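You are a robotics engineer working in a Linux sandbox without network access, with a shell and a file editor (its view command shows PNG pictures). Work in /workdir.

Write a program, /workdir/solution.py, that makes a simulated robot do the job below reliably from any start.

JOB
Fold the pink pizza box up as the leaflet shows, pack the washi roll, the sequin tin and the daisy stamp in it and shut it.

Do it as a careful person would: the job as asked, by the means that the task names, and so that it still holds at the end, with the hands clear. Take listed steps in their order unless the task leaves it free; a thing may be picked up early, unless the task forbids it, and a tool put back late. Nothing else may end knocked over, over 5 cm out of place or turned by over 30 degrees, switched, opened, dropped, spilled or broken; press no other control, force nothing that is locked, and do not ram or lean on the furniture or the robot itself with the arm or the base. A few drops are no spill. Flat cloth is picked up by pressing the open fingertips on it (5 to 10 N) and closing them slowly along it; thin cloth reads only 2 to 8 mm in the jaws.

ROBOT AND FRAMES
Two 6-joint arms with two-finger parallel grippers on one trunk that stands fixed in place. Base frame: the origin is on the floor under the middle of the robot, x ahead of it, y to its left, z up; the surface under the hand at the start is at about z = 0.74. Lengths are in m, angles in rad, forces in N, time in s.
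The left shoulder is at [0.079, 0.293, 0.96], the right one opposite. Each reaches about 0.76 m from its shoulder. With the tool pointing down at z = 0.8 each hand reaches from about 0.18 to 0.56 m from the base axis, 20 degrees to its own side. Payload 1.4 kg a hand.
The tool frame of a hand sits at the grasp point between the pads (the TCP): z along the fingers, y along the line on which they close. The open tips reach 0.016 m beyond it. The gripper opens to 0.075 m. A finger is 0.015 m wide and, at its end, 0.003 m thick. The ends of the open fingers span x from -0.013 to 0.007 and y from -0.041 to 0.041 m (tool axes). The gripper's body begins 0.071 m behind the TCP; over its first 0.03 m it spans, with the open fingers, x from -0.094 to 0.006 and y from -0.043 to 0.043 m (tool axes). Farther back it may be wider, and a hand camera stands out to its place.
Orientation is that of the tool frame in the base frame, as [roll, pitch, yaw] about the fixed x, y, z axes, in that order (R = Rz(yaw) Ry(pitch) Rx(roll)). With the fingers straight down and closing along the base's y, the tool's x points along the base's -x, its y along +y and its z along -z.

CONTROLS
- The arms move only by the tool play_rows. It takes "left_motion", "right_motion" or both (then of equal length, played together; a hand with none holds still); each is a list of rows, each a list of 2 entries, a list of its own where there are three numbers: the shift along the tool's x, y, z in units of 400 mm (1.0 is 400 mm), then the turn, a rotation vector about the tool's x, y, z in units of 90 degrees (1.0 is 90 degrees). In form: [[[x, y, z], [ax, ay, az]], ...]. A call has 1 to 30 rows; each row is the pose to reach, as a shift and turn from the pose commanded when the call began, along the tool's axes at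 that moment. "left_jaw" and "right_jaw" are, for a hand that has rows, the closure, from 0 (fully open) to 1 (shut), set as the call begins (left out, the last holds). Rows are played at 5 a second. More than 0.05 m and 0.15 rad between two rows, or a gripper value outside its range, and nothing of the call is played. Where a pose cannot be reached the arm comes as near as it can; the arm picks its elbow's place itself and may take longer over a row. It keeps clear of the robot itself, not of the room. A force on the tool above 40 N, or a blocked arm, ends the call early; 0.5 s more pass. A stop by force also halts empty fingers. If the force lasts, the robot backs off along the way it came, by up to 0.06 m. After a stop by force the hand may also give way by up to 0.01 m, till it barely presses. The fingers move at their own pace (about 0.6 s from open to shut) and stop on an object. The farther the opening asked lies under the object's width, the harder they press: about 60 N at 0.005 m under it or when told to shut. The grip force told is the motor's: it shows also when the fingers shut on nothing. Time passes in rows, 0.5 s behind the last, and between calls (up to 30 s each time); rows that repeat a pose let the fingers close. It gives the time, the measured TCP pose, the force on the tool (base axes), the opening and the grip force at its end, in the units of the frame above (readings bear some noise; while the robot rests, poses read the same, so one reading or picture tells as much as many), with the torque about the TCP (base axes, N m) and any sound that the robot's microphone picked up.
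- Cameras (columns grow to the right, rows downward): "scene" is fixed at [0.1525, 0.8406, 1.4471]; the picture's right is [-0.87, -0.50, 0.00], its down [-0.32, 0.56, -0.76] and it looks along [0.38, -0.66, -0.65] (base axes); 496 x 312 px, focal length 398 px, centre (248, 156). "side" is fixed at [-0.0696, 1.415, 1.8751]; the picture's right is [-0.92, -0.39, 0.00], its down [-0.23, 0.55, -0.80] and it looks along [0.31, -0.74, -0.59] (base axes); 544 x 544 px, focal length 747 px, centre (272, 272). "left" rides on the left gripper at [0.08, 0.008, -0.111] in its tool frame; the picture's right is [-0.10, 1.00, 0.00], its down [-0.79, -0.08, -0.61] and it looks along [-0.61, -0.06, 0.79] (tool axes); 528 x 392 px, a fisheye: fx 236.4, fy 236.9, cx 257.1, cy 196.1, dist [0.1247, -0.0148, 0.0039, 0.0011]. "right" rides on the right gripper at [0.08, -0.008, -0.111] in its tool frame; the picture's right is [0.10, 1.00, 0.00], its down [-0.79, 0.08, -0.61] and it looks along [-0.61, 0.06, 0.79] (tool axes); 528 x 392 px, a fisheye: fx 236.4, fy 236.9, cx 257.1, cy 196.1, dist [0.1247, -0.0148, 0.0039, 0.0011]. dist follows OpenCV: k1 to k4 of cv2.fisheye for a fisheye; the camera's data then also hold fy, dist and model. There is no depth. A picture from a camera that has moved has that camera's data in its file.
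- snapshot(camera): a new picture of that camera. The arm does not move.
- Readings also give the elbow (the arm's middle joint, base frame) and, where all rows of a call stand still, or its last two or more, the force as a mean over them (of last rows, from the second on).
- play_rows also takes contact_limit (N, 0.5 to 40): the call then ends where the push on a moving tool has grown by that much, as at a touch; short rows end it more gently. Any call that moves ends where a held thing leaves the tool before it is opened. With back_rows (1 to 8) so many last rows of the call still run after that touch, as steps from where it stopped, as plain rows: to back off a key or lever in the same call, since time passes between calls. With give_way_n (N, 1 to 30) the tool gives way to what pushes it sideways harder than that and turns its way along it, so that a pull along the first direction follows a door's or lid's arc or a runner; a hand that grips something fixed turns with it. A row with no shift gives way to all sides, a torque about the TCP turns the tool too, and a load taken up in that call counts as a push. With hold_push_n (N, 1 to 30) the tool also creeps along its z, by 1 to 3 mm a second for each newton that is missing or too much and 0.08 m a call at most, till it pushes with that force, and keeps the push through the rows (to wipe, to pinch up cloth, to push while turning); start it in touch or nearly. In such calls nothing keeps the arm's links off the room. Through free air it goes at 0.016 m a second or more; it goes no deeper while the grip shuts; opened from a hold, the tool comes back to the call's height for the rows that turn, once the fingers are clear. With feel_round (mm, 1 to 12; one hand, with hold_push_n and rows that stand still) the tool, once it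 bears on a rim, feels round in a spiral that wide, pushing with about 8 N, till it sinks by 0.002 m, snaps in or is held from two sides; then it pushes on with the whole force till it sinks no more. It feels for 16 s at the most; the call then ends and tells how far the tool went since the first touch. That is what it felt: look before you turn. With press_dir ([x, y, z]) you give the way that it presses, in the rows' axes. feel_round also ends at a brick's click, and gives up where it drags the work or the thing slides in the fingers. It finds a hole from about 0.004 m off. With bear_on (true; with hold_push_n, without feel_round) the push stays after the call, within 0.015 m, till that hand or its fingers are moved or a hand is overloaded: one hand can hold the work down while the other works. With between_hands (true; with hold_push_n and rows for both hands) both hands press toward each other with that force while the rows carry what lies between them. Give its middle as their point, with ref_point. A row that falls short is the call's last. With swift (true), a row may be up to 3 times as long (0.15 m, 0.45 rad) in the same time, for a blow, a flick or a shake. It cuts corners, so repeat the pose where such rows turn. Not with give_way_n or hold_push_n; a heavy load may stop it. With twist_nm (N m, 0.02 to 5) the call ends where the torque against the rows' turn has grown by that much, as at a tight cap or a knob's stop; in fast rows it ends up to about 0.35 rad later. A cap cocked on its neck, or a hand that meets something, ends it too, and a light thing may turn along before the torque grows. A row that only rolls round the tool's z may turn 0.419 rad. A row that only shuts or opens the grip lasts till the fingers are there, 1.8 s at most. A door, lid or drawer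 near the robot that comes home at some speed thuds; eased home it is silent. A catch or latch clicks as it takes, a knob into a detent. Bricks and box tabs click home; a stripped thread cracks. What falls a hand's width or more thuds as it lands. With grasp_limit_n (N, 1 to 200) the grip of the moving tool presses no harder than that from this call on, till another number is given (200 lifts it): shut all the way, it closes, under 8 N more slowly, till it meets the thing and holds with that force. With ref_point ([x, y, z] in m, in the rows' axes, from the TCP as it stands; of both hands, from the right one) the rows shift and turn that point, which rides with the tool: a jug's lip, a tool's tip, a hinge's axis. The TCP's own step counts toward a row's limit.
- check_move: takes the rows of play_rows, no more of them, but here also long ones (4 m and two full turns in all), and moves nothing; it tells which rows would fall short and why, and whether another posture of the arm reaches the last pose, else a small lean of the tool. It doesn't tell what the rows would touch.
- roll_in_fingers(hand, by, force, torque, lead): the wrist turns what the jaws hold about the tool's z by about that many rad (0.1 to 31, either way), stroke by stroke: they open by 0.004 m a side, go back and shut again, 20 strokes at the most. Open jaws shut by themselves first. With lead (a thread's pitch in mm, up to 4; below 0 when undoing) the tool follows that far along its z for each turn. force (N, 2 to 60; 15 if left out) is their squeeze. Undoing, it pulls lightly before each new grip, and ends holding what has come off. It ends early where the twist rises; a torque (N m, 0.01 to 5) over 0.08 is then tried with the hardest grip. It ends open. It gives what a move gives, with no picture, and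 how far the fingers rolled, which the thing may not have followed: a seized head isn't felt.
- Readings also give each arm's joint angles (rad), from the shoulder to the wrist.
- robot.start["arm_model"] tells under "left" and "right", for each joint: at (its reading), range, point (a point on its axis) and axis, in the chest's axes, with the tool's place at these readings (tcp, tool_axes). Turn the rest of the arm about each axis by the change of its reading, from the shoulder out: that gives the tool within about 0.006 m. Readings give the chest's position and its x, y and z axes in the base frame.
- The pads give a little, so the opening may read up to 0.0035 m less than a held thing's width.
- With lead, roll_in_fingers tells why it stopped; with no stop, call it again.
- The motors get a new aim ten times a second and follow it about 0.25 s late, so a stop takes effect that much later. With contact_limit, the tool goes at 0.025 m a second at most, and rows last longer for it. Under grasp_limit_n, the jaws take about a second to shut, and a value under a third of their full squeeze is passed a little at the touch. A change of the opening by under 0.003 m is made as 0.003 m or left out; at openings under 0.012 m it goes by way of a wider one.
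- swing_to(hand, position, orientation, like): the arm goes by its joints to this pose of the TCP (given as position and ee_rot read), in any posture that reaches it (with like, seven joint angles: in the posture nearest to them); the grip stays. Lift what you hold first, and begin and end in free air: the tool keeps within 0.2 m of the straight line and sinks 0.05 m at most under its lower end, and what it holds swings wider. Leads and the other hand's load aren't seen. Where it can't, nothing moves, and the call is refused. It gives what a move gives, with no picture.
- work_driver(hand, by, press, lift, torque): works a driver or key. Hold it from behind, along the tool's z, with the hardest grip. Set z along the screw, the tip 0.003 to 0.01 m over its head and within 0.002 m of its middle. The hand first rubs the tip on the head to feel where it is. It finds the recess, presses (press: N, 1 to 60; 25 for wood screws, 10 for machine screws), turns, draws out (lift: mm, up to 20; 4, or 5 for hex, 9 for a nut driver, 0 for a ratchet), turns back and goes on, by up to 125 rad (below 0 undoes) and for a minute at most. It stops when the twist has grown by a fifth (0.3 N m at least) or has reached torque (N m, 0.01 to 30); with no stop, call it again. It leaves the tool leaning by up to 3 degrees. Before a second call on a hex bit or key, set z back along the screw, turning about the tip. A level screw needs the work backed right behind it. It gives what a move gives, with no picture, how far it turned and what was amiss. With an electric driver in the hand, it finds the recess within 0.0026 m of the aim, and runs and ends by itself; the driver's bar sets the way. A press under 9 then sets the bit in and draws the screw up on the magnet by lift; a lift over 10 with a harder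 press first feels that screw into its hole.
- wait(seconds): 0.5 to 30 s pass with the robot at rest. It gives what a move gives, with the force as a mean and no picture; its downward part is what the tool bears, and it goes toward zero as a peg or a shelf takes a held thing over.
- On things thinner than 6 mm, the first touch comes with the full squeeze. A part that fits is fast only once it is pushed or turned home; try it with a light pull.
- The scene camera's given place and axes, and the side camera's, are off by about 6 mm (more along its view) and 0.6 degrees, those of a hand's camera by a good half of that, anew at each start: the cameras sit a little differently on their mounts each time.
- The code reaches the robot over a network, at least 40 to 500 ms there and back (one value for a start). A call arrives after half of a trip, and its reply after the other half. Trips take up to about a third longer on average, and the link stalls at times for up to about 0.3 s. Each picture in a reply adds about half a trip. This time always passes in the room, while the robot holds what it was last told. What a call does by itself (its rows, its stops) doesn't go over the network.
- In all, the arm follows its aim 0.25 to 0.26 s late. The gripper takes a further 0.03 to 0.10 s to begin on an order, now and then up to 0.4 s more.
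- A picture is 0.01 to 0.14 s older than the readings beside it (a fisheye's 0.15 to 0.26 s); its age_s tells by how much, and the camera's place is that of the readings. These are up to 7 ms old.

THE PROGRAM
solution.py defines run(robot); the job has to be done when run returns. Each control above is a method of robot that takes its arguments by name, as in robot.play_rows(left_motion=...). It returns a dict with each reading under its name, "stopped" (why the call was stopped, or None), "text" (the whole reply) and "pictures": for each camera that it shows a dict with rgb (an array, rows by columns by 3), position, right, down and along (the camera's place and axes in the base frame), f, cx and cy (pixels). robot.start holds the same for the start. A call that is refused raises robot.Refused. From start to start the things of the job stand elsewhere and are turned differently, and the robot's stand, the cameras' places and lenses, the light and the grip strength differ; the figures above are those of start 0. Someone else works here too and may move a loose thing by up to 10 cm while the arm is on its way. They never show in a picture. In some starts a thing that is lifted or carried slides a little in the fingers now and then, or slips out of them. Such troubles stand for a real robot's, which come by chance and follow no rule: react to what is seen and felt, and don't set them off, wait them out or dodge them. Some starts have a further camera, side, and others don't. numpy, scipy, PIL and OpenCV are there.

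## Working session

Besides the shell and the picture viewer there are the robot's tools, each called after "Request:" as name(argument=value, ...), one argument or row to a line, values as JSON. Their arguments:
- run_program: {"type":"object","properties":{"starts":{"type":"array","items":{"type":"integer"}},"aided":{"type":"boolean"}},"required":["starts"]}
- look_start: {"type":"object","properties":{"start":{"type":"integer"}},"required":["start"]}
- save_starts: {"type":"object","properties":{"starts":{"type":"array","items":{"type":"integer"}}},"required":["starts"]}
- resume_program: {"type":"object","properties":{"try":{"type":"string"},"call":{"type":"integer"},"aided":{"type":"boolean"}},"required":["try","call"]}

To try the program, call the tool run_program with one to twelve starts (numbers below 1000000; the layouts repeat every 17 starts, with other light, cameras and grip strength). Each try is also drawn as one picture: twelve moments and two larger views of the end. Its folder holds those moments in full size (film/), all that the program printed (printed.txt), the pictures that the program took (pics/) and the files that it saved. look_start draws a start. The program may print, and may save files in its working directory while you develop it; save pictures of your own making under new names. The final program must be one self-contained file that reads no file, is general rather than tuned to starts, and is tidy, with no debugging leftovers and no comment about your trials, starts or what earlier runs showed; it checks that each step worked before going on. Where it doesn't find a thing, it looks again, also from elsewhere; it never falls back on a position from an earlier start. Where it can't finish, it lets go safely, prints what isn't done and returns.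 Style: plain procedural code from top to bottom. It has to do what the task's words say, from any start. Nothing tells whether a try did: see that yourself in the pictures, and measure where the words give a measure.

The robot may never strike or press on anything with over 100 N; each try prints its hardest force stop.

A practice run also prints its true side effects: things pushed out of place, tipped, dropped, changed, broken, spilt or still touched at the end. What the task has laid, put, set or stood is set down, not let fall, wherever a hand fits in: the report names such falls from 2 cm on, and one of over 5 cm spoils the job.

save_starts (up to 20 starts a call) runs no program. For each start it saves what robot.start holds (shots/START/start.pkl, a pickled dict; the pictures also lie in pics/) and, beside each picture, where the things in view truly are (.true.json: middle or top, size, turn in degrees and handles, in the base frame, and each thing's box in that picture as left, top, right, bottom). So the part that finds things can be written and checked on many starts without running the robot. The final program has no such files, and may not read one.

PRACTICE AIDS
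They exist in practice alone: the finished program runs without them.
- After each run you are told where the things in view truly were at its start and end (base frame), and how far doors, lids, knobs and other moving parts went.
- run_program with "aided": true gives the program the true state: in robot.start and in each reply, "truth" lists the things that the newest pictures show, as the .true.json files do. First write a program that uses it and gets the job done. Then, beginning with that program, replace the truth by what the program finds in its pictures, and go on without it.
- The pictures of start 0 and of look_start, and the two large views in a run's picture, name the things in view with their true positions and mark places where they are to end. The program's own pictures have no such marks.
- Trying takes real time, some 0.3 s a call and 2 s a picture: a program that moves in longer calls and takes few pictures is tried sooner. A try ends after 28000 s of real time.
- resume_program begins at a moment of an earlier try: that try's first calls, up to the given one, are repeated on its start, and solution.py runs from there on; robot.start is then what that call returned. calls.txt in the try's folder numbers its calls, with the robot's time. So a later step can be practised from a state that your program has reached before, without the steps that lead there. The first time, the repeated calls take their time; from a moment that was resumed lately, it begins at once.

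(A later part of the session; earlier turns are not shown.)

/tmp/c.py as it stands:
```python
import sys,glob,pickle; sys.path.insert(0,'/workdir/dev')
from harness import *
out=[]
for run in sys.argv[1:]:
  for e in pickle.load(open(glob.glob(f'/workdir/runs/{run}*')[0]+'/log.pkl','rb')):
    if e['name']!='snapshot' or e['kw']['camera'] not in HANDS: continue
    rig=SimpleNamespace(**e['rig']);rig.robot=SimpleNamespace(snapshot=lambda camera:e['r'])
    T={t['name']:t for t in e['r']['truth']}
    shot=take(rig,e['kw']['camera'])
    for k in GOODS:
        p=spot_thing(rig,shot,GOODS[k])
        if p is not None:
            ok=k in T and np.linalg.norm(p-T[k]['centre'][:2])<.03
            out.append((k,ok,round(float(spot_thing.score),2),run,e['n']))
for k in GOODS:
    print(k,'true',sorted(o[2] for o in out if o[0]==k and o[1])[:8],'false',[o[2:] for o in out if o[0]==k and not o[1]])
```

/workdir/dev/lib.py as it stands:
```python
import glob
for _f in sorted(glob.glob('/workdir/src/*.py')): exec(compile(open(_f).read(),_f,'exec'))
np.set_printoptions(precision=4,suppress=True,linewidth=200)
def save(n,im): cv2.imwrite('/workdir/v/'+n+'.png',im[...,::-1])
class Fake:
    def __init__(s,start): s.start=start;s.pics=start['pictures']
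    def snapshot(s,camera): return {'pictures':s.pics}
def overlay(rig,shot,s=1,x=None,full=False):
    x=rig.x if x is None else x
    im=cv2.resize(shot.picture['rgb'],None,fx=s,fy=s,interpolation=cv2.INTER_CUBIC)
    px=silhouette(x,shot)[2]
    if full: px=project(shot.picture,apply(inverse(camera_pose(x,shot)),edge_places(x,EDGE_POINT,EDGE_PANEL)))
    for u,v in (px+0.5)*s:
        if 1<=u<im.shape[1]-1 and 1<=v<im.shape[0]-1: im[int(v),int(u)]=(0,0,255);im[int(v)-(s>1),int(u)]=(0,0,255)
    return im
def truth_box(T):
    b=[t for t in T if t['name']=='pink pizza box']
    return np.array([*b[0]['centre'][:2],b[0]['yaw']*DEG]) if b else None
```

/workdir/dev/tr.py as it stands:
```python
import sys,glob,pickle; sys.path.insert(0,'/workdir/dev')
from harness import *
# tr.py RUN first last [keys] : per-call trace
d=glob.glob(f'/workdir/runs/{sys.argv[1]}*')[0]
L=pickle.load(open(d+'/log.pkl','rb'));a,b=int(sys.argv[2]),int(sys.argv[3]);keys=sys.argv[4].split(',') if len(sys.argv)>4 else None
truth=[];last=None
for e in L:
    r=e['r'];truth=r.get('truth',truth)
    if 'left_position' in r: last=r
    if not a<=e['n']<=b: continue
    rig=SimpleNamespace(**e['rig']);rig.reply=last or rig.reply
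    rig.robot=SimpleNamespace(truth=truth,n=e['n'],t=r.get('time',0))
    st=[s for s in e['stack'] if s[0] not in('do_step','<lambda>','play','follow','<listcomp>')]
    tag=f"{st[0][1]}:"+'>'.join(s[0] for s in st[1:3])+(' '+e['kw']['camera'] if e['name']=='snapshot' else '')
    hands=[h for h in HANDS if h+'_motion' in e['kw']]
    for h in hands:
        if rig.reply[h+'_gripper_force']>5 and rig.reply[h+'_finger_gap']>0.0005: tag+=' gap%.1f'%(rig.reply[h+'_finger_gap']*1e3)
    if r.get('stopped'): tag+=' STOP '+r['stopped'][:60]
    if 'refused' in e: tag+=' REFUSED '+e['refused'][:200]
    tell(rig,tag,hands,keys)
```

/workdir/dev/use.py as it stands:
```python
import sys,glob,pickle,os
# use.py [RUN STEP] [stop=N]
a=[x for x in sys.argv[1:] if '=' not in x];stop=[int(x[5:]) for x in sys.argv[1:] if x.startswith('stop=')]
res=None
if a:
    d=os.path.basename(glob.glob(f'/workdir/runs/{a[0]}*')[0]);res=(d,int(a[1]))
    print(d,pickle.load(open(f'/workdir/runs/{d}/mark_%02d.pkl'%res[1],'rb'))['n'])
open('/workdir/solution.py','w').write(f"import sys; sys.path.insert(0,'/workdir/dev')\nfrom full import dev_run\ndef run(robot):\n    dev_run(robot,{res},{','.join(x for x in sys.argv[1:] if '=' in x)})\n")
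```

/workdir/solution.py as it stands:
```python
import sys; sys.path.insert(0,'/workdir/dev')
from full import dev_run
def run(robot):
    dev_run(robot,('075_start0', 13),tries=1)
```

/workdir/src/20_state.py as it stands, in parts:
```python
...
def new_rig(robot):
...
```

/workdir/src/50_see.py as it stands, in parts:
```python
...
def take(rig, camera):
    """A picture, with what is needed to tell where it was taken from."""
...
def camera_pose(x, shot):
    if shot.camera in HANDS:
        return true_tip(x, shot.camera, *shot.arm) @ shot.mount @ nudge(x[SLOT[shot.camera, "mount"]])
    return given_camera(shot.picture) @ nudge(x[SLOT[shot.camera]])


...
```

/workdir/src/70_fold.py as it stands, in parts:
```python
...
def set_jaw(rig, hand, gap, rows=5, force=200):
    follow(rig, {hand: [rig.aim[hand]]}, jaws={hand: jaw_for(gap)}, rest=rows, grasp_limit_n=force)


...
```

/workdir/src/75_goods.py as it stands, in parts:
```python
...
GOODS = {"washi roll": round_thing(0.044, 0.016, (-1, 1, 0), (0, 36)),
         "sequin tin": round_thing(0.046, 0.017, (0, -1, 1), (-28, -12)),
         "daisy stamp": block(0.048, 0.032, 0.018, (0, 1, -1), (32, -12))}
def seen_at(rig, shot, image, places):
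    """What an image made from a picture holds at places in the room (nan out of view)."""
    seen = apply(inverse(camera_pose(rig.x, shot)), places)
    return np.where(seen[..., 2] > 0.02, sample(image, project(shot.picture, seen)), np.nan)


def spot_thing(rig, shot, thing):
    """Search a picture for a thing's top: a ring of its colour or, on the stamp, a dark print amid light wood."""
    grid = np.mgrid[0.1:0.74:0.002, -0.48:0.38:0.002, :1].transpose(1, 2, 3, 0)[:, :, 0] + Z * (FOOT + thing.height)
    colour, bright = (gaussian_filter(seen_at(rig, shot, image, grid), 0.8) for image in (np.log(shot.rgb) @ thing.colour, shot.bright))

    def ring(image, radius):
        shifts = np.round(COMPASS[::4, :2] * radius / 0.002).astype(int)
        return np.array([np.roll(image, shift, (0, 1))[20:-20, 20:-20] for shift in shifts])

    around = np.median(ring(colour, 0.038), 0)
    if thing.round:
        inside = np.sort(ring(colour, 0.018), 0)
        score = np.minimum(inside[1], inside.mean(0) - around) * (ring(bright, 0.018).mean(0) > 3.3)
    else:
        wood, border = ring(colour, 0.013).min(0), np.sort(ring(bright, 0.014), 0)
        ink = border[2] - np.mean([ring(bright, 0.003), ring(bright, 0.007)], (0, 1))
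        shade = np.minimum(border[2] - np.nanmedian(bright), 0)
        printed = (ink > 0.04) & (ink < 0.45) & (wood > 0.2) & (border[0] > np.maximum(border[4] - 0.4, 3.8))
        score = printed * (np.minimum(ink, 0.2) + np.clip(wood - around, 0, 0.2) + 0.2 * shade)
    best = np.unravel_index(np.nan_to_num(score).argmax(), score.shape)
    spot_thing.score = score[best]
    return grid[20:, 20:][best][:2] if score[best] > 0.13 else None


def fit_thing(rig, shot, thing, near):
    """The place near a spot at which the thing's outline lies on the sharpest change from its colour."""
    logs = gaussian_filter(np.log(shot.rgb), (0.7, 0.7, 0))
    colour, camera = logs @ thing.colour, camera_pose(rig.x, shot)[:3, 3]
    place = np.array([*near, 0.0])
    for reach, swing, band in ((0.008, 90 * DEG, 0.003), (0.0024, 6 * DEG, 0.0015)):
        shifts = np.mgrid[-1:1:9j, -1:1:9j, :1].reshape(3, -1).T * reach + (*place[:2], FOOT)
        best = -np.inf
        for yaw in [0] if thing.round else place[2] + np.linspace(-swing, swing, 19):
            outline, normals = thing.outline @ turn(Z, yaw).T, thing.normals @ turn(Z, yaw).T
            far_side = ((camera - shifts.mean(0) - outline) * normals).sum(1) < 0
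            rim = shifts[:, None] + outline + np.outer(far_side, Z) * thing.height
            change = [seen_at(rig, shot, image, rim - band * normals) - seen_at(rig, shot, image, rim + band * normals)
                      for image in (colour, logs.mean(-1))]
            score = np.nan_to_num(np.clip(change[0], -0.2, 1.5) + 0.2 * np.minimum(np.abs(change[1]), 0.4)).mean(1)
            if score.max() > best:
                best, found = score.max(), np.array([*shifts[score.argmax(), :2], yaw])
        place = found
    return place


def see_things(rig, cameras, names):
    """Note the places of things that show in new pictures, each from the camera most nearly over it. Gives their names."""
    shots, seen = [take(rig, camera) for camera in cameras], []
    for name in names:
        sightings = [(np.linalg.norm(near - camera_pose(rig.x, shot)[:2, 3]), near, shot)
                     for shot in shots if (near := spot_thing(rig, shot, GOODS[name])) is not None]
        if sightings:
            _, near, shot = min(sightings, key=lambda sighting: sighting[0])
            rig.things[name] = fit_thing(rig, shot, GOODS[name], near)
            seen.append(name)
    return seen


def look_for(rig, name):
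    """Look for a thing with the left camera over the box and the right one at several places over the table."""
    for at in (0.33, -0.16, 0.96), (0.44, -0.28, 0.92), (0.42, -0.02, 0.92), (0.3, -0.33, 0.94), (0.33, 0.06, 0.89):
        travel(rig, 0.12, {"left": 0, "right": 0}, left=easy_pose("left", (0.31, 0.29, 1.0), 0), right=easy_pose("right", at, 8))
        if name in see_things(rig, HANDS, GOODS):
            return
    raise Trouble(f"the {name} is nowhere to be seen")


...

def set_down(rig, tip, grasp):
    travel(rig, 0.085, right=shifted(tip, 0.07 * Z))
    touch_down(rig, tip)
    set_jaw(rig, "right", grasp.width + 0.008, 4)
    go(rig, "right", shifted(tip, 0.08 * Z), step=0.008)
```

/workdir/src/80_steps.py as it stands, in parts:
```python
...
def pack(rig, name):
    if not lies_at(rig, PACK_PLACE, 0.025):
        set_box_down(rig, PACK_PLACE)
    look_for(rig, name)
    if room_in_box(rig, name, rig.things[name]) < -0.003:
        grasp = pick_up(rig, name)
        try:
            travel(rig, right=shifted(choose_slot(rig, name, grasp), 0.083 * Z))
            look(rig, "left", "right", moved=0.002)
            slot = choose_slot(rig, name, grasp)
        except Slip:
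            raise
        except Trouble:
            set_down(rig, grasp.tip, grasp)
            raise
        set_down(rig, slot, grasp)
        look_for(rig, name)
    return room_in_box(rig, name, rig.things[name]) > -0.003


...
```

```bash
cd /workdir && cat runs/077_start0/trace.txt | cut -c1-260; python3 dev/tr.py 077 370 385 wa | cut -c1-210 | sed 's/box 34.,15.,1. est[-+0-9]*//'
cat > /tmp/b.py <<'E'
import sys,glob,pickle; sys.path.insert(0,'/workdir/dev')
from harness import *
ims=[]
for run,ns in (('076_start0',(369,373,381,401)),('070_start2',(7,10,12,20,77,189,340,395,411,371))):
  L={e['n']:e for e in pickle.load(open(f'/workdir/runs/{run}/log.pkl','rb'))}
  for n in ns:
    rig=SimpleNamespace(**L[n]['rig']);rig.robot=SimpleNamespace(snapshot=lambda camera:L[n]['r'])
    shot=take(rig,L[n]['kw']['camera'])
    p=spot_thing(rig,shot,GOODS['daisy stamp'])
    g=np.mgrid[-.06:.06:.0008,-.06:.06:.0008,:1].transpose(1,2,3,0)[:,:,0]+(*p,FOOT+.018)
    ims.append(np.nan_to_num(np.stack([seen_at(rig,shot,shot.rgb[...,c],g) for c in range(3)],-1)).clip(0,255).astype(np.uint8))
    print(n,p,end='; ')
save('a',np.vstack([np.hstack(ims[:7]),np.hstack(ims[7:])]))
E
python3 /tmp/b.py
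```

```text
   [379] ['right hand out of reach, approached as far as the arm can: row 19 (row 19: the arm would meet the other arm; short by 0.013 m and 0.035 rad)']
Tried to pack the washi roll, but a move ended early: right hand out of reach, approached as far as the arm can.
[392 1041s] #14 pack the washi roll: Lbe=88 Rbe=84 fw=89 top=88 in=91 bw=34 lid=3 Lw=89 Rw=90 flap=64 box 346,157,12 est+4-7-0 wa(37,-376,12 e-12-10) se(6,-297,12 e-4-13) da(-53,-250,13 e+1-10)
      fits l88r69
[370 992s] 268:look_for>travel   |l at -15,143,259.5 err -4.6,-1.3,-0.5 F [2 0 0] |r at -85,-299,220.3 err -2.3,0.2,0.3 F [3 2 1]
[371 0s] 268:look_for>see_things left  
[372 0s] 268:look_for>see_things right  
[373 998s] 270:pick_up>travel   wa(26,-374,12 e-2-9) |r at 18,-375,55.6 err -2.7,-0.0,-1.4 F [0 1 2]
[374 0s] 270:pick_up>see_things right   wa(26,-374,12 e-2-9)
[375 1000s] 270:pick_up>go   wa(26,-374,12 e-1-10) |r at 19,-375,40.6 err -3.0,0.5,-1.4 F [1 1 2]
[376 1002s] 270:pick_up>touch_down   wa(26,-374,12 e-1-10) |r at 18,-375,17.6 err -3.7,0.1,-1.4 F [2 0 2]
[377 1004s] 270:pick_up>touch_down   wa(26,-374,12 e-1-10) |r at 18,-376,8.8 err -3.1,-0.1,1.8 F [-1  0  5]
[378 1007s] 270:pick_up>set_jaw gap42.1   wa(27,-375,12 e-2-9) |r at 21,-377,8.7 err -0.4,-1.7,1.7 F [-1  1  5]
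[379 1012s] 272:travel gap42.1   wa(5,32,92) |r at 4,30,88.4 err 3.6,-6.2,-1.6 F [-5 -4  0]
[380 1017s] 278:set_down>travel gap42.1   wa(30,-378,74 tilt2 e-6-7) |r at 24,-379,70.4 err 2.9,-3.7,-6.6 F [-2  0  2]
[381 1019s] 278:set_down>touch_down gap42.1   wa(29,-378,17 tilt2 e-5-6) |r at 23,-380,13.9 err 1.9,-4.8,-5.1 F [0 0 2]
[382 1021s] 278:set_down>touch_down gap42.1   wa(34,-378,12 e-10-7) |r at 28,-380,8.5 err 6.7,-4.9,1.5 F [-2  1  6]
[383 1023s] 278:set_down>set_jaw   wa(37,-376,12 e-12-10) |r at 30,-381,8.6 err 9.0,-5.9,1.6 F [-1  1  7]
[384 1026s] 278:set_down>go   wa(37,-376,12 e-12-10) |r at 28,-381,81.4 err 6.4,-5.2,-5.6 F [ 1 -1 -3]
[385 1027s] 31:set_jaw   wa(37,-376,12 e-12-10) |l at -19,142,258.6 err -2.9,-0.6,-0.7 F [4 0 1]
369 [ 0.514 -0.222]; 373 [ 0.504 -0.23 ]; 381 [0.426 0.32 ]; 401 [0.17  0.334]; 7 [0.546 0.026]; 10 [0.54 0.03]; 12 [0.466 0.254]; 20 [ 0.482 -0.028]; 77 [0.508 0.126]; 189 [0.496 0.292]; 340 [0.462 0.192]; 395 [0.532 0.15 ]; 411 [0.514 0.3  ]; 371 [0.462 0.192]; 
```

View /workdir/v/a.png

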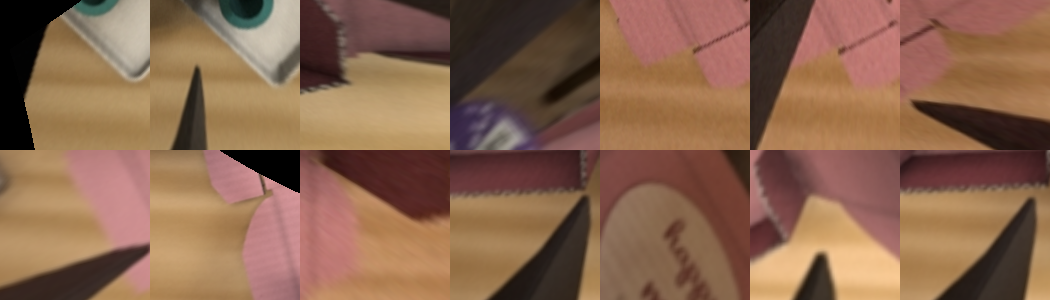

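```bash
cd /workdir && python3 - <<'E'
p='src/75_goods.py';s=open(p).read()
old=s[s.index('        wood, border'):s.index('    best = np.unravel')]
new='''        wood, border = ring(colour, 0.013).min(0), ring(bright, 0.0145)
        lines = np.mean([ring(bright, 0.003), ring(bright, 0.007)], (0, 1))
        ink = (border[:4] + border[4:]).min(0) / 2 - lines
        even = (np.ptp(border, 0) < 0.5) & (ring(bright, 0.009).max(0) < border.max(0) + 0.1) & (lines > np.nanmedian(bright) - 0.9)
        score = even * (wood > 0.2) * (ink < 0.4) * ink * (2 + 5 * np.clip(wood - around, 0, 0.2))
'''
s=s.replace(old,new)
s=s.replace("(0.31, 0.29, 1.0)","(0.31, 0.37, 1.0)")
open(p,'w').write(s)
E
python3 /tmp/c.py 076 077 070_start2 073; python3 /tmp/a.py | cut -c1-18 | tr '\n' ';'
```

```text
washi roll true [0.14, 0.32, 0.33, 0.36, 0.39, 0.39, 0.39, 0.4] false [(0.53, '076', 380), (0.51, '076', 381)]
sequin tin true [0.26, 0.28, 0.29, 0.3, 0.3, 0.3, 0.3, 0.3] false [(0.4, '076', 400), (0.5, '076', 401), (0.38, '070_start2', 22), (0.36, '070_start2', 24)]
daisy stamp true [0.3, 0.34, 0.35, 0.39, 0.42, 0.42, 0.42, 0.44] false [(0.24, '076', 368), (0.2, '076', 381), (0.24, '077', 368), (0.26, '070_start2', 10), (0.15, '070_start2', 20), (0.21, '070_start2', 24), (0.22, '070_start2', 55), (0.18, '070_start2', 56), (0.54, '070_start2', 67), (0.22, '070_start2', 77), (0.43, '070_start2', 78), (0.14, '070_start2', 88), (0.17, '070_start2', 99), (0.13, '070_start2', 100), (0.17, '070_start2', 122), (0.15, '070_start2', 123), (0.14, '070_start2', 130), (0.2, '070_start2', 153), (0.16, '070_start2', 154), (0.19, '070_start2', 181), (0.17, '070_start2', 182), (0.18, '070_start2', 209), (0.22, '070_start2', 210), (0.16, '070_start2', 221), (0.17, '070_start2', 241), (0.14, '070_start2', 261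), (0.13, '070_start2', 275), (0.14, '070_start2', 293), (0.18, '070_start2', 311), (0.15, '070_start2', 330), (0.2, '070_start2', 341), (0.13, '070_start2', 389), (0.48, '070_start2', 395), (0.2, '070_start2', 396), (0.18, '070_start2', 430), (0.31, '070_start2', 435), (0.22, '070_start2', 487), (0.17, '070_start2', 509), (0.2, '070_start2', 565), (0.18, '070_start2', 566), (0.2, '070_start2', 622), (0.21, '070_start2', 623), (0.14, '073', 97), (0.17, '073', 115), (0.15, '073', 116), (0.14, '073', 129), (0.14, '073', 140), (0.17, '073', 158), (0.2, '073', 176), (0.16, '073', 188), (0.17, '073', 206), (0.13, '073', 224), (0.17, '073', 243), (0.18, '073', 254)]
 0 0.39 0.32 0.62 ; 1 0.53 0.02 0.51 ; 2 0.38 0.30 0.90 ; 3 0.49 0.38 0.72 ; 4 0.46 0.32 0.66 ; 5 0.48 0.33 0.09 ; 6 0.46 0.31 0.80 ; 7 0.45 0.29 0.75 ; 8 0.44 0.38 0.65 ; 9 nan 0.35 0.75 h;10 0.42 0.26 0.18 ;11 0.46 0.30 0.69 ;12 nan 0.32 0.71 h;13 0.45 0.36 0.71 ;14 0.47 0.32 0.69 ;15 0.42 0.34 0.70 ;16 0.41 0.45 0.18 ;
```

```bash
cd /workdir && sed -i "s/(('076_start0',(369,373,381,401)),('070_start2',(7,10,12,20,77,189,340,395,411,371)))/(('076_start0',(368,381)),('070_start2',(10,24,55,67,78,153,210,396,435,565)),('073_start0',(176,254)))/" /tmp/b.py && python3 /tmp/b.py
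```

```text
368 [ 0.356 -0.006]; 381 [0.19  0.238]; 10 [ 0.438 -0.1  ]; 24 [ 0.352 -0.252]; 55 [0.568 0.324]; 67 [0.608 0.136]; 78 [0.642 0.026]; 153 [0.34  0.336]; 210 [ 0.35 -0.03]; 396 [0.536 0.04 ]; 435 [0.474 0.102]; 565 [0.342 0.328]; 176 [0.182 0.164]; 254 [0.174 0.144]; 
```

View /workdir/v/a.png

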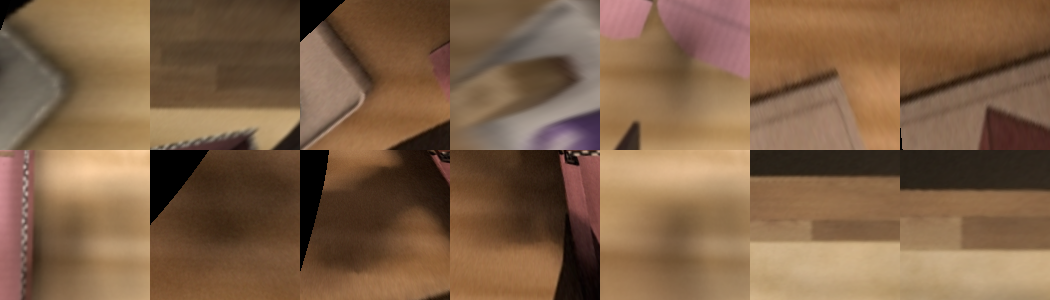

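```bash
cd /workdir && python3 - <<'E'
p='src/75_goods.py';s=open(p).read()
old=s[s.index('        wood, border'):s.index('    best = np.unravel')]
new='''        wood, border = ring(colour, 0.012), ring(bright, 0.0145)
        lines = np.mean([ring(bright, 0.003), ring(bright, 0.007)], (0, 1))
        ink, stands_out = (border[:4] + border[4:]).min(0) / 2 - lines, np.clip(wood.mean(0) - around, 0, 0.2)
        even = (np.ptp(border, 0) < 0.35) & (np.ptp(wood, 0) < 0.15) & (wood.min(0) > 0.2) & (lines > np.nanmedian(bright) - 0.9)
        unshaded = border.mean(0) + 4 * stands_out > np.sort(ring(bright, 0.045), 0)[5]
        score = even * unshaded * (ink < 0.4) * ink * (1.3 + 5 * stands_out)
'''
s=s.replace(old,new)
open(p,'w').write(s)
E
python3 /tmp/c.py 076 077 070_start2 073 | tail -1; python3 /tmp/a.py | cut -c1-3,14-18 | tr '\n' ';'
```

```text
daisy stamp true [0.21, 0.22, 0.24, 0.26, 0.3, 0.3, 0.33, 0.36] false [(0.14, '070_start2', 14), (0.15, '070_start2', 55), (0.14, '070_start2', 153), (0.14, '070_start2', 181), (0.14, '070_start2', 209), (0.33, '070_start2', 395)]
 0 0.50 ; 1 0.34 ; 2 0.69 ; 3 0.55 ; 4 0.54 ; 5 0.06 ; 6 0.53 ; 7 0.57 ; 8 0.57 ; 9 .61 h;10 0.08 ;11 0.53 ;12 .56 h;13 0.58 ;14 0.50 ;15 0.63 ;16 0.08 ;
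```

```bash
cd /workdir && python3 - <<'E'
p='src/75_goods.py';s=open(p).read()
old=s[s.index('    best = np.unravel'):s.index('def fit_thing')]
new='''    score = np.nan_to_num(score)
    best = np.unravel_index(score.argmax(), score.shape)
    return score[best], grid[20:, 20:][best][:2]


'''
s=s.replace(old,new)
s=s.replace('''a dark print amid light wood."""''','''a dark print amid light wood.

    Gives the best match's score and spot."""''')
old=s[s.index('def see_things'):s.index('def look_for')]
new='''def see_things(rig, cameras, names):
    """Note the places of things that show in new pictures, each from its best view. Gives their names."""
    shots, seen = [take(rig, camera) for camera in cameras], []
    for name in names:
        sightings = []
        for shot in shots:
            score, near = spot_thing(rig, shot, GOODS[name])
            if score > 0.17:
                sightings.append((score / (0.2 + np.linalg.norm(near - camera_pose(rig.x, shot)[:2, 3])), shot, near))
        if sightings:
            _, shot, near = max(sightings, key=lambda sighting: sighting[0])
            rig.things[name] = fit_thing(rig, shot, GOODS[name], near)
            seen.append(name)
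    return seen


'''
s=s.replace(old,new)
open(p,'w').write(s)
E
python3 dev/use.py 075_start0 13 tries=1
```

```text
075_start0 362
```

Request:
resume_program(
  try="075_start0",
  call=362,
  aided=true,
)

```text
start 0: the program ran to its end; ended at 1164 s after 91 calls; force stops 0; side effects: none; picture: runs/078_start0/film.png
truly, at the start (base frame, m): pink pizza box middle [0.422, 0.224, 0.741], turned -38.0 degrees; washi roll middle [0.449, -0.203, 0.752], turned 47.0 degrees; pink pizza box inside top [0.423, 0.225, 0.743], turned -38.0 degrees; sequin tin middle [0.412, -0.137, 0.752], turned 59.0 degrees; daisy stamp middle [0.346, -0.103, 0.753], turned 39.0 degrees; pink pizza box front wall middle [0.364, 0.151, 0.741], turned to -0.0 degrees (shut 90.0, open 0.0); pink pizza box wall top middle [0.347, 0.129, 0.741], turned to -0.0 degrees (shut 90.0, open 0.0); pink pizza box inner wall middle [0.331, 0.108, 0.741], turned to 0.0 degrees (shut 90.0, open 0.0); pink pizza box left front ear middle [0.284, 0.211, 0.741], turned to -0.0 degrees (shut 90.0, open 0.0); pink pizza box left side middle [0.343, 0.286, 0.741], turned to -0.0 degrees (shut 90.0, open 0.0); pink pizza box right front ear middle [0.442, 0.087, 0.741], turned to -0.0 degrees (shut 90.0, open 0.0); pink pizza box right side middle [0.501, 0.162, 0.741], turned to -0.0 degrees (shut 90.0, open 0.0); goods tray middle [0.404, -0.146, 0.746], turned 47.0 degrees; pink pizza box back wall middle [0.479, 0.298, 0.741], turned to -0.0 degrees (shut 90.0, open 0.0); pink pizza box left back ear middle [0.4, 0.359, 0.741], turned to 0.0 degrees (shut 90.0, open 0.0); pink pizza box right back ear middle [0.558, 0.235, 0.741], turned to 0.0 degrees (shut 90.0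, open 0.0)
truly, at the end (base frame, m): pink pizza box middle [0.348, 0.158, 0.741], turned 12.0 degrees; washi roll middle [0.333, 0.196, 0.751], turned 135.0 degrees; pink pizza box inside top [0.347, 0.16, 0.743], turned 12.0 degrees; sequin tin middle [0.322, 0.147, 0.751], turned 138.0 degrees; daisy stamp middle [0.346, -0.1, 0.753], turned 40.0 degrees; pink pizza box lid flap middle [0.304, 0.363, 0.862], turned to 63.6 degrees (shut 90.0, open 0.0); pink pizza box lid middle [0.314, 0.316, 0.805], turned to 2.5 degrees (shut 90.0, open 0.0); pink pizza box right lid wing middle [0.386, 0.323, 0.822], turned to 90.1 degrees (shut 90.0, open 0.0); pink pizza box left lid wing middle [0.245, 0.293, 0.822], turned to 88.9 degrees (shut 90.0, open 0.0); goods tray middle [0.404, -0.143, 0.746], turned 48.0 degrees; pink pizza box back wall middle [0.329, 0.245, 0.755], turned to 33.3 degrees (shut 90.0, open 0.0); pink pizza box right back ear middle [0.382, 0.235, 0.766], turned to 84.0 degrees (shut 90.0, open 0.0); pink pizza box left back ear middle [0.285, 0.213, 0.766], turned to 87.8 degrees (shut 90.0, open 0.0); pink pizza box left front ear middle [0.315, 0.083, 0.766], turned to 89.6 degrees (shut 90.0, open 0.0); pink pizza box wall top middle [0.361, 0.093, 0.79], turned to 87.9 degrees (shut 90.0, open 0.0); pink pizza box front wall middle [0.362, 0.09, 0.766], turned to 89.4 degrees (shut 90.0, open 0.0)
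truly, parts that move: pink pizza box front wall turns from 90 (shut) to 0 (open) degrees: -0 at the start, -0 to 89.8 on the way, 89.4 at the end; pink pizza box wall top turns from 90 (shut) to 0 (open) degrees: -0 at the start, -0 to 89.1 on the way, 87.9 at the end; pink pizza box inner wall turns from 90 (shut) to 0 (open) degrees: 0 at the start, 0 to 91.5 on the way, 91.2 at the end; pink pizza box left front ear turns from 90 (shut) to 0 (open) degrees: -0 at the start, -0 to 89.6 on the way, 89.6 at the end; pink pizza box left side turns from 90 (shut) to 0 (open) degrees: -0 at the start, -0 to 89.2 on the way, 89.2 at the end; pink pizza box right front ear turns from 90 (shut) to 0 (open) degrees: -0 at the start, -0 to 89.6 on the way, 89.6 at the end; pink pizza box right side turns from 90 (shut) to 0 (open) degrees: -0 at the start, -0 to 89.2 on the way, 89.2 at the end; pink pizza box back wall turns from 90 (shut) to 0 (open) degrees: -0 at the start, -0 to 36.3 on the way, 33.3 at the end
FAILED pack the daisy stamp | retries: 1
```

```bash
cd /workdir && cat runs/078_start0/trace.txt | cut -c1-260; python3 dev/tr.py 078 411 424 da | cut -c1-210 | sed 's/box 34.,15.,1. est[-+0-9]*//'
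cat > /tmp/b.py <<'E'
import sys,glob,pickle; sys.path.insert(0,'/workdir/dev')
from harness import *
L={e['n']:e for e in pickle.load(open(glob.glob(f'/workdir/runs/{sys.argv[1]}*')[0]+'/log.pkl','rb'))}
ims=[]
for n in map(int,sys.argv[2].split(',')):
    while L[n]['name']!='snapshot': n+=1
    rig=SimpleNamespace(**L[n]['rig']);rig.robot=SimpleNamespace(snapshot=lambda camera:L[n]['r'])
    shot=take(rig,L[n]['kw']['camera'])
    p=[t for t in L[n]['r']['truth'] if t['name']=='daisy stamp'][0]['centre'][:2]+np.array([0,-.007])
    g=np.mgrid[-.016:.0161:.002,-.016:.0161:.002,:1].transpose(1,2,3,0)[:,:,0]+(*p,FOOT+.018)
    print(n,spot_thing(rig,shot,GOODS['daisy stamp']),np.nanmedian(shot.bright))
    print((gaussian_filter(seen_at(rig,shot,shot.bright,g),.8)*100).astype(int)-400)
    print((gaussian_filter(seen_at(rig,shot,-shot.pink,g),.8)*100).astype(int))
E
python3 /tmp/b.py 078 418
```

```text
[389 1033s] #14 pack the washi roll: Lfe=90 Lbe=88 Rbe=84 fw=89 top=88 bw=33 lid=2 Lw=89 Rw=90 flap=64 box 348,158,12 est+0-8-0 wa(-6,40,11 e+2-6) se(3,-300,12 e-2-8) da(-56,-253,13 e+0-7)
      fits l82r70 l73r73
[409 1079s] #15 pack the sequin tin: Lfe=90 Lbe=88 Rbe=84 fw=89 top=88 bw=33 lid=2 Lw=89 Rw=90 flap=64 box 348,158,12 est+2-7-0 wa(-7,40,11 e+2-8) se(-28,-5,11 e+2-8) da(-56,-252,13 e+1-7)
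      fits l73r63
Tried to pack the daisy stamp, but the daisy stamp doesn't show under the hand.
[445 1151s] #16 pack the daisy stamp: Lfe=90 Lbe=88 Rbe=84 fw=89 top=88 bw=33 lid=2 Lw=89 Rw=90 flap=64 box 348,158,12 est+2-7-0 wa(-7,40,11 e+2-7) se(-28,-5,11 e+1-7) da(-56,-252,13 e+1-7)
      fits 
[411 0s] 268:look_for>see_things left   da(-56,-252,13 e+1-7)
[412 0s] 268:look_for>see_things right   da(-56,-252,13 e+1-7)
[413 1089s] 270:pick_up>travel   da(-56,-252,13 e+1-7) |r at -58,-253,55.0 err -1.9,-0.6,-2.0 F [ 0 -2  2]
[414 0s] 270:pick_up>see_things right   da(-56,-252,13 e+1-7)
[415 1093s] 270:pick_up>look_for   da(-56,-252,13 e+1-7) |l at -0,220,260.2 err -5.5,-1.9,0.2 F [2 0 0] |r at -84,-303,219.4 err -1.3,-1.9,-0.6 F [-5 -2 -3]
[416 0s] 270:pick_up>look_for left   da(-56,-252,13 e+1-7)
[417 0s] 270:pick_up>look_for right   da(-56,-252,13 e+1-7)
[418 1100s] 270:pick_up>travel   da(-56,-252,13 e+1-7) |r at -60,-254,55.8 err -3.8,-1.6,-1.2 F [1 1 2]
[419 0s] 270:pick_up>see_things right   da(-56,-252,13 e+1-7)
[420 1104s] 270:pick_up>look_for   da(-56,-252,13 e+1-7) |l at -1,221,259.9 err -6.0,-1.7,-0.1 F [1 0 0] |r at -84,-303,219.9 err -1.0,-2.3,-0.1 F [-4 -1 -2]
[421 0s] 270:pick_up>look_for left   da(-56,-252,13 e+1-7)
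[422 0s] 270:pick_up>look_for right   da(-56,-252,13 e+1-7)
[423 1110s] 270:pick_up>travel   da(-56,-252,13 e+1-7) |r at -59,-253,55.1 err -2.9,-0.3,-1.9 F [ 0 -1  2]
[424 0s] 270:pick_up>see_things right   da(-56,-252,13 e+1-7)
419 (np.float64(0.043079838948687776), array([ 0.42 , -0.076])) 4.7763186
[[ 27  28  29  31  37  44  50  54  56  58  60  65  72  78  82  87  89]
 [ 29  30  31  33  38  45  52  55  54  52  53  61  69  76  83  88  91]
 [ 33  34  36  35  34  40  49  52  48  40  42  56  66  74  83  89  92]
 [ 38  39  41  36  26  29  38  43  40  35  39  54  65  72  80  88  93]
 [ 42  44  46  41  29  29  31  31  34  36  38  51  62  68  74  83  91]
 [ 47  49  51  46  36  32  30  28  33  35  35  44  54  61  69  77  85]
 [ 52  52  51  45  36  31  29  26  29  34  37  41  45  52  62  72  78]
 [ 55  53  45  38  35  32  28  23  25  34  40  43  46  53  63  72  76]
 [ 58  53  41  35  36  35  32  27  26  33  39  44  52  63  71  75  77]
 [ 60  58  50  42  39  35  34  35  34  38  41  48  62  73  77  78  79]
 [ 59  63  63  59  52  42  41  43  41  44  48  53  66  76  80  80  81]
 [ 57  63  69  70  64  52  48  49  50  52  53  55  65  77  83  83  83]
 [ 66  69  73  75  71  61  55  57  63  67  64  61  67  80  85  86  86]
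 [ 86  87  84  80  77  71  66  70  77  80  78  76  78  84  87  88  88]
 [102 102  98  89  83  79  78  80  83  85  85  85  85  87  88  90  92]
 [110 109 107 100  91  84  83  84  85  86  87  87  87  88  90  94  98]
 [112 112 111 108  99  87  85  86  86  87  88  88  88  89  93  99 104]]
[[45 45 46 46 45 43 42 42 41 41 40 35 25 17 14 13 13]
 [44 45 44 44 44 43 42 41 41 42 42 38 30 21 15 13 13]
 [43 43 43 43 45 44 42 41 43 47 46 42 36 28 19 14 13]
 [43 42 42 44 50 50 46 45 48 50 49 43 40 35 26 18 14]
 [42 42 41 43 50 52 51 51 51 52 50 44 41 39 33 24 17]
 [41 41 40 41 47 52 53 54 53 54 52 47 44 42 39 32 24]
 [40 40 40 42 47 52 54 55 55 55 54 51 49 47 43 37 33]
 [39 40 43 47 50 53 55 56 56 55 53 52 51 48 43 40 38]
 [39 41 46 50 52 54 55 56 57 55 54 52 49 45 42 41 41]
 [38 40 44 47 50 53 55 55 56 55 55 52 46 42 42 42 42]
 [33 37 40 42 45 51 54 55 55 54 54 51 46 42 42 42 42]
 [25 32 37 40 43 48 52 53 52 51 51 51 47 43 42 42 42]
 [18 24 32 38 41 46 50 49 46 45 47 49 47 43 42 42 42]
 [14 16 23 32 38 43 45 45 42 41 43 44 43 41 41 41 40]
 [12 12 16 24 33 39 41 41 41 42 42 42 42 41 41 39 36]
 [11 11 12 17 26 35 39 41 41 42 42 42 42 41 38 33 28]
 [11 11 11 13 19 30 38 41 41 42 42 42 42 39 34 27 22]]
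```

```bash
cd /workdir && python3 - <<'E'
p='src/75_goods.py';s=open(p).read()
old=s[s.index('        wood, border'):s.index('    score = np.nan_to_num(score)')]
new='''        def print_on(image):
            border = ring(image, 0.014)
            return np.mean([ring(image, 0.003), ring(image, 0.007)], (0, 1)) - (border[:4] + border[4:]).max(0) / 2

        wood = ring(colour, 0.012)
        even = (np.ptp(wood, 0) < 0.15) & (wood.min(0) > 0.2) & (ring(bright, 0.007).min(0) > np.nanmedian(bright) - 0.9)
        score = even * np.minimum(2.5 * print_on(colour), 1.5 * print_on(-bright)) * (1 + 4 * np.clip(wood.mean(0) - around, 0, 0.25))
'''
s=s.replace(old,new)
open(p,'w').write(s)
E
cat > /tmp/c.py <<'E'
import sys,glob,pickle; sys.path.insert(0,'/workdir/dev')
from harness import *
out=[];k='daisy stamp'
for run in sys.argv[1:]:
  for e in pickle.load(open(glob.glob(f'/workdir/runs/{run}*')[0]+'/log.pkl','rb')):
    if e['name']!='snapshot' or e['kw']['camera'] not in HANDS: continue
    rig=SimpleNamespace(**e['rig']);rig.robot=SimpleNamespace(snapshot=lambda camera:e['r'])
    T={t['name']:t for t in e['r']['truth']}
    shot=take(rig,e['kw']['camera'])
    sc,p=spot_thing(rig,shot,GOODS[k])
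    ok=k in T and np.linalg.norm(p-T[k]['centre'][:2])<.03
    out.append((ok,round(float(sc),2),run,e['n']))
print('true',[o[1] for o in out if o[0]],'\nfalse',[o[1:] for o in out if not o[0] and o[1]>.1])
import json
r=[]
for n in range(17):
    rig=new_rig(Fake(pickle.load(open(f'/workdir/shots/{n}/start.pkl','rb'))));r.append(round(spot_thing(rig,take(rig,'right'),GOODS[k])[0],2))
print(np.array(r))
E
python3 /tmp/c.py 076 078 070_start2 073
```

```text
true [0.18, 0.21, 0.48, 0.27, 0.25, 0.57, 0.26, 0.59, 0.27, 0.59, 0.25, 0.58, 0.25, 0.6, 0.23, 0.25, 0.2, 0.21, 0.45, 0.26, 0.22, 0.5, 0.22, 0.57, 0.25, 0.58, 0.21, 0.54, 0.25, 0.61, 0.25, 0.76, 0.24, 0.26, 0.66, 0.67, 0.7, 0.66] 
false [(0.15, '078', 400), (0.15, '070_start2', 10), (0.16, '070_start2', 14), (0.17, '070_start2', 24), (0.21, '070_start2', 77), (0.11, '070_start2', 88), (0.14, '070_start2', 89), (0.13, '070_start2', 100), (0.13, '070_start2', 123), (0.12, '070_start2', 154), (0.28, '070_start2', 210), (0.12, '070_start2', 221), (0.11, '070_start2', 241), (0.19, '070_start2', 330), (0.16, '070_start2', 395), (0.11, '070_start2', 417), (0.12, '070_start2', 435), (0.12, '070_start2', 566), (0.11, '070_start2', 587), (0.13, '070_start2', 623)]
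[0.41 0.42 0.79 0.59 0.58 0.07 0.6  0.56 0.47 0.35 0.1  0.38 0.7  0.59 0.59 0.66 0.09]
```

```bash
cd /workdir && python3 - <<'E'
p='src/75_goods.py';s=open(p).read()
s=s.replace('def spot_thing(rig, shot, thing):','def spot_thing(rig, shot, name):')
s=s.replace('''    Gives the best match's score and spot."""
''','''    Gives the best match's score and spot. A match where the thing was last known to be counts for more."""
    thing = GOODS[name]
''')
old=s[s.index('    score = np.nan_to_num(score)'):s.index('def fit_thing')]
new='''    spots, score = grid[20:-20, 20:-20, :2], np.nan_to_num(score)
    if name in rig.things:
        score += 0.1 * (np.linalg.norm(spots - rig.things[name][:2], axis=2) < 0.02)
    best = np.unravel_index(score.argmax(), score.shape)
    return score[best], spots[best]


'''
s=s.replace(old,new)
s=s.replace("spot_thing(rig, shot, GOODS[name])","spot_thing(rig, shot, name)").replace("score > 0.17","score > 0.2")
s=s.replace('''def set_down(rig, tip, grasp):''','''def set_down(rig, name, grasp, tip):''')
s=s.replace('''    set_jaw(rig, "right", grasp.width + 0.008, 4)
''','''    set_jaw(rig, "right", grasp.width + 0.008, 4)
    rig.things[name] = np.array([*tip[:2, 3], np.arctan2(tip[1, 2], tip[0, 2]) + grasp.turned])
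''')
open(p,'w').write(s)
p='src/80_steps.py';s=open(p).read()
s=s.replace("set_down(rig, grasp.tip, grasp)","set_down(rig, name, grasp, grasp.tip)").replace("set_down(rig, slot, grasp)","set_down(rig, name, grasp, slot)")
open(p,'w').write(s)
E
python3 dev/use.py 078_start0 15 tries=1
```

```text
078_start0 409
```

Request:
resume_program(
  try="078_start0",
  call=409,
  aided=true,
)

```text
start 0: the program ran to its end; ended at 1223 s after 56 calls; force stops 0; side effects: none; picture: runs/079_start0/film.png
truly, at the start (base frame, m): pink pizza box middle [0.422, 0.224, 0.741], turned -38.0 degrees; washi roll middle [0.449, -0.203, 0.752], turned 47.0 degrees; pink pizza box inside top [0.423, 0.225, 0.743], turned -38.0 degrees; sequin tin middle [0.412, -0.137, 0.752], turned 59.0 degrees; daisy stamp middle [0.346, -0.103, 0.753], turned 39.0 degrees; pink pizza box front wall middle [0.364, 0.151, 0.741], turned to -0.0 degrees (shut 90.0, open 0.0); pink pizza box wall top middle [0.347, 0.129, 0.741], turned to -0.0 degrees (shut 90.0, open 0.0); pink pizza box inner wall middle [0.331, 0.108, 0.741], turned to 0.0 degrees (shut 90.0, open 0.0); pink pizza box left front ear middle [0.284, 0.211, 0.741], turned to -0.0 degrees (shut 90.0, open 0.0); pink pizza box left side middle [0.343, 0.286, 0.741], turned to -0.0 degrees (shut 90.0, open 0.0); pink pizza box right front ear middle [0.442, 0.087, 0.741], turned to -0.0 degrees (shut 90.0, open 0.0); pink pizza box right side middle [0.501, 0.162, 0.741], turned to -0.0 degrees (shut 90.0, open 0.0); goods tray middle [0.404, -0.146, 0.746], turned 47.0 degrees; pink pizza box back wall middle [0.479, 0.298, 0.741], turned to -0.0 degrees (shut 90.0, open 0.0); pink pizza box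 left back ear middle [0.4, 0.359, 0.741], turned to 0.0 degrees (shut 90.0, open 0.0); pink pizza box right back ear middle [0.558, 0.235, 0.741], turned to 0.0 degrees (shut 90.0, open 0.0)
truly, at the end (base frame, m): pink pizza box middle [0.416, 0.175, 0.741], turned 9.0 degrees; washi roll middle [0.404, 0.214, 0.751], turned 131.0 degrees; pink pizza box inside top [0.416, 0.177, 0.743], turned 9.0 degrees; sequin tin middle [0.389, 0.166, 0.751], turned 134.0 degrees; daisy stamp middle [0.445, 0.167, 0.752], turned -6.0 degrees; pink pizza box left back ear middle [0.357, 0.233, 0.766], turned to 89.6 degrees (shut 90.0, open 0.0); pink pizza box back wall middle [0.405, 0.244, 0.766], turned to 89.7 degrees (shut 90.0, open 0.0); pink pizza box wall top middle [0.426, 0.11, 0.79], turned to 87.3 degrees (shut 90.0, open 0.0); goods tray middle [0.405, -0.141, 0.746], turned 48.0 degrees; pink pizza box front wall middle [0.427, 0.107, 0.766], turned to 89.4 degrees (shut 90.0, open 0.0); pink pizza box inner wall middle [0.426, 0.114, 0.766], turned to 91.9 degrees (shut 90.0, open 0.0); pink pizza box lid flap middle [0.425, 0.117, 0.769], turned to 89.1 degrees (shut 90.0, open 0.0); pink pizza box right back ear middle [0.455, 0.248, 0.766], turned to 89.6 degrees (shut 90.0, open 0.0); pink pizza box left side middle [0.34, 0.163, 0.766], turned to 89.2 degrees (shut 90.0, open 0.0); pink pizza box left lid wing middle [0.344, 0.167, 0.771], turned to 88.9 degrees (shut 90.0, open 0.0); pink pizza box lid middle [0.415, 0.18, 0.789], turned to 91.0 degrees (shut 90.0, open 0.0)
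truly, parts that move: pink pizza box front wall turns from 90 (shut) to 0 (open) degrees: -0 at the start, -0 to 90.5 on the way, 89.4 at the end; pink pizza box wall top turns from 90 (shut) to 0 (open) degrees: -0 at the start, -0 to 89.1 on the way, 87.3 at the end; pink pizza box inner wall turns from 90 (shut) to 0 (open) degrees: 0 at the start, 0 to 92.6 on the way, 91.9 at the end; pink pizza box left front ear turns from 90 (shut) to 0 (open) degrees: -0 at the start, -0 to 89.6 on the way, 89.6 at the end; pink pizza box left side turns from 90 (shut) to 0 (open) degrees: -0 at the start, -0 to 89.2 on the way, 89.2 at the end; pink pizza box right front ear turns from 90 (shut) to 0 (open) degrees: -0 at the start, -0 to -0 on the way, -0 at the end; pink pizza box right side turns from 90 (shut) to 0 (open) degrees: -0 at the start, -0 to 89.2 on the way, 89.2 at the end; pink pizza box back wall turns from 90 (shut) to 0 (open) degrees: -0 at the start, -0 to 90.6 on the way, 89.7 at the end
all steps done | retries: 0
```

View /workdir/runs/079_start0/film.png

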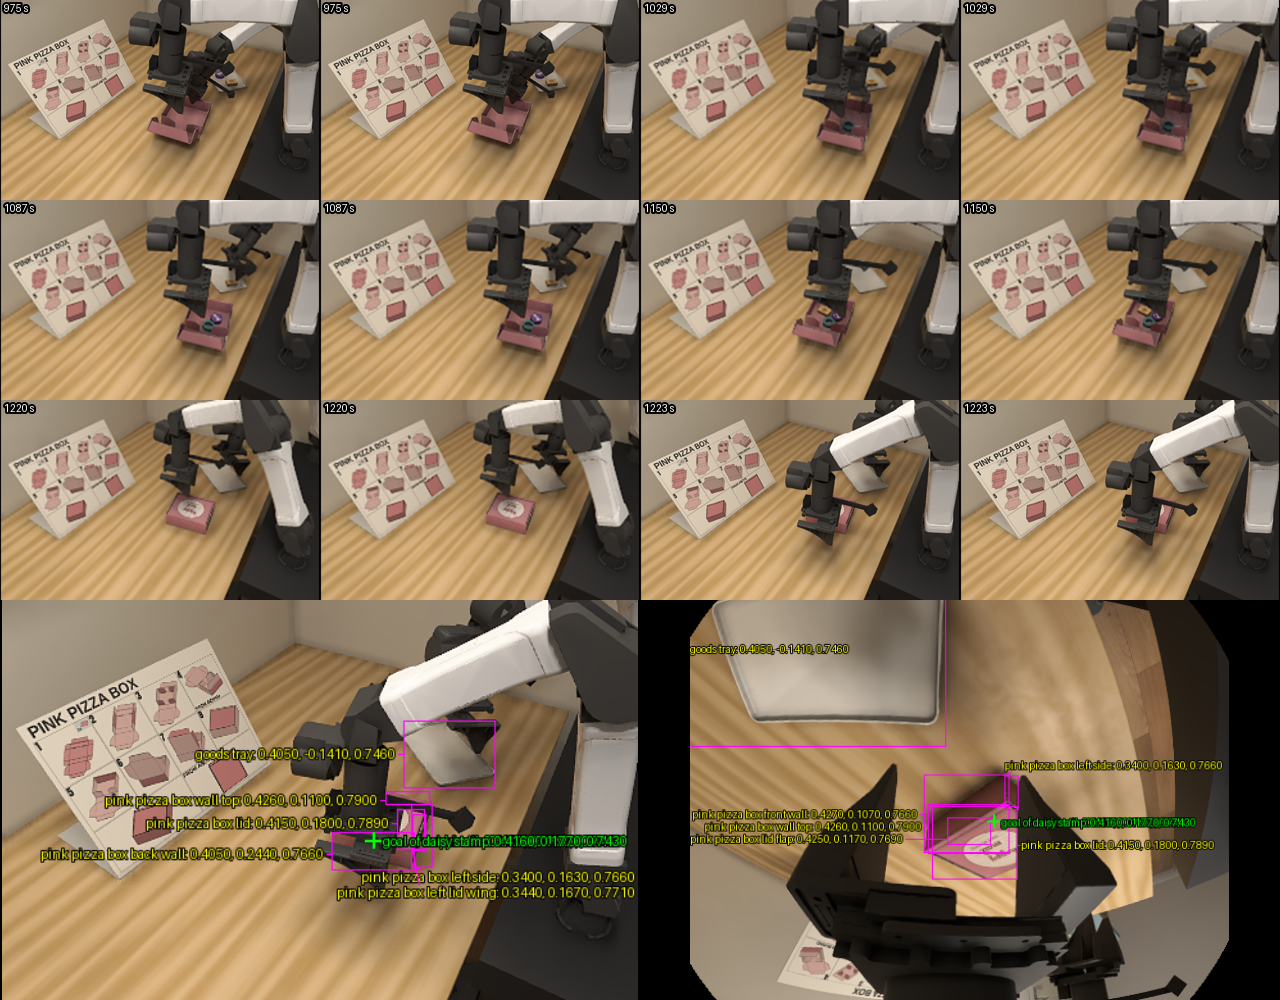

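```bash
cd /workdir && cp -r src old/src_079 && cat > dev/build.py <<'E'
import glob
parts=[open(f).read().strip('\n') for f in sorted(glob.glob('/workdir/src/*.py'))]
open('/workdir/solution.py','w').write('\n\n\n'.join(parts)+'\n')
E
python3 dev/use.py tries=3
```

```text
(no output)
```

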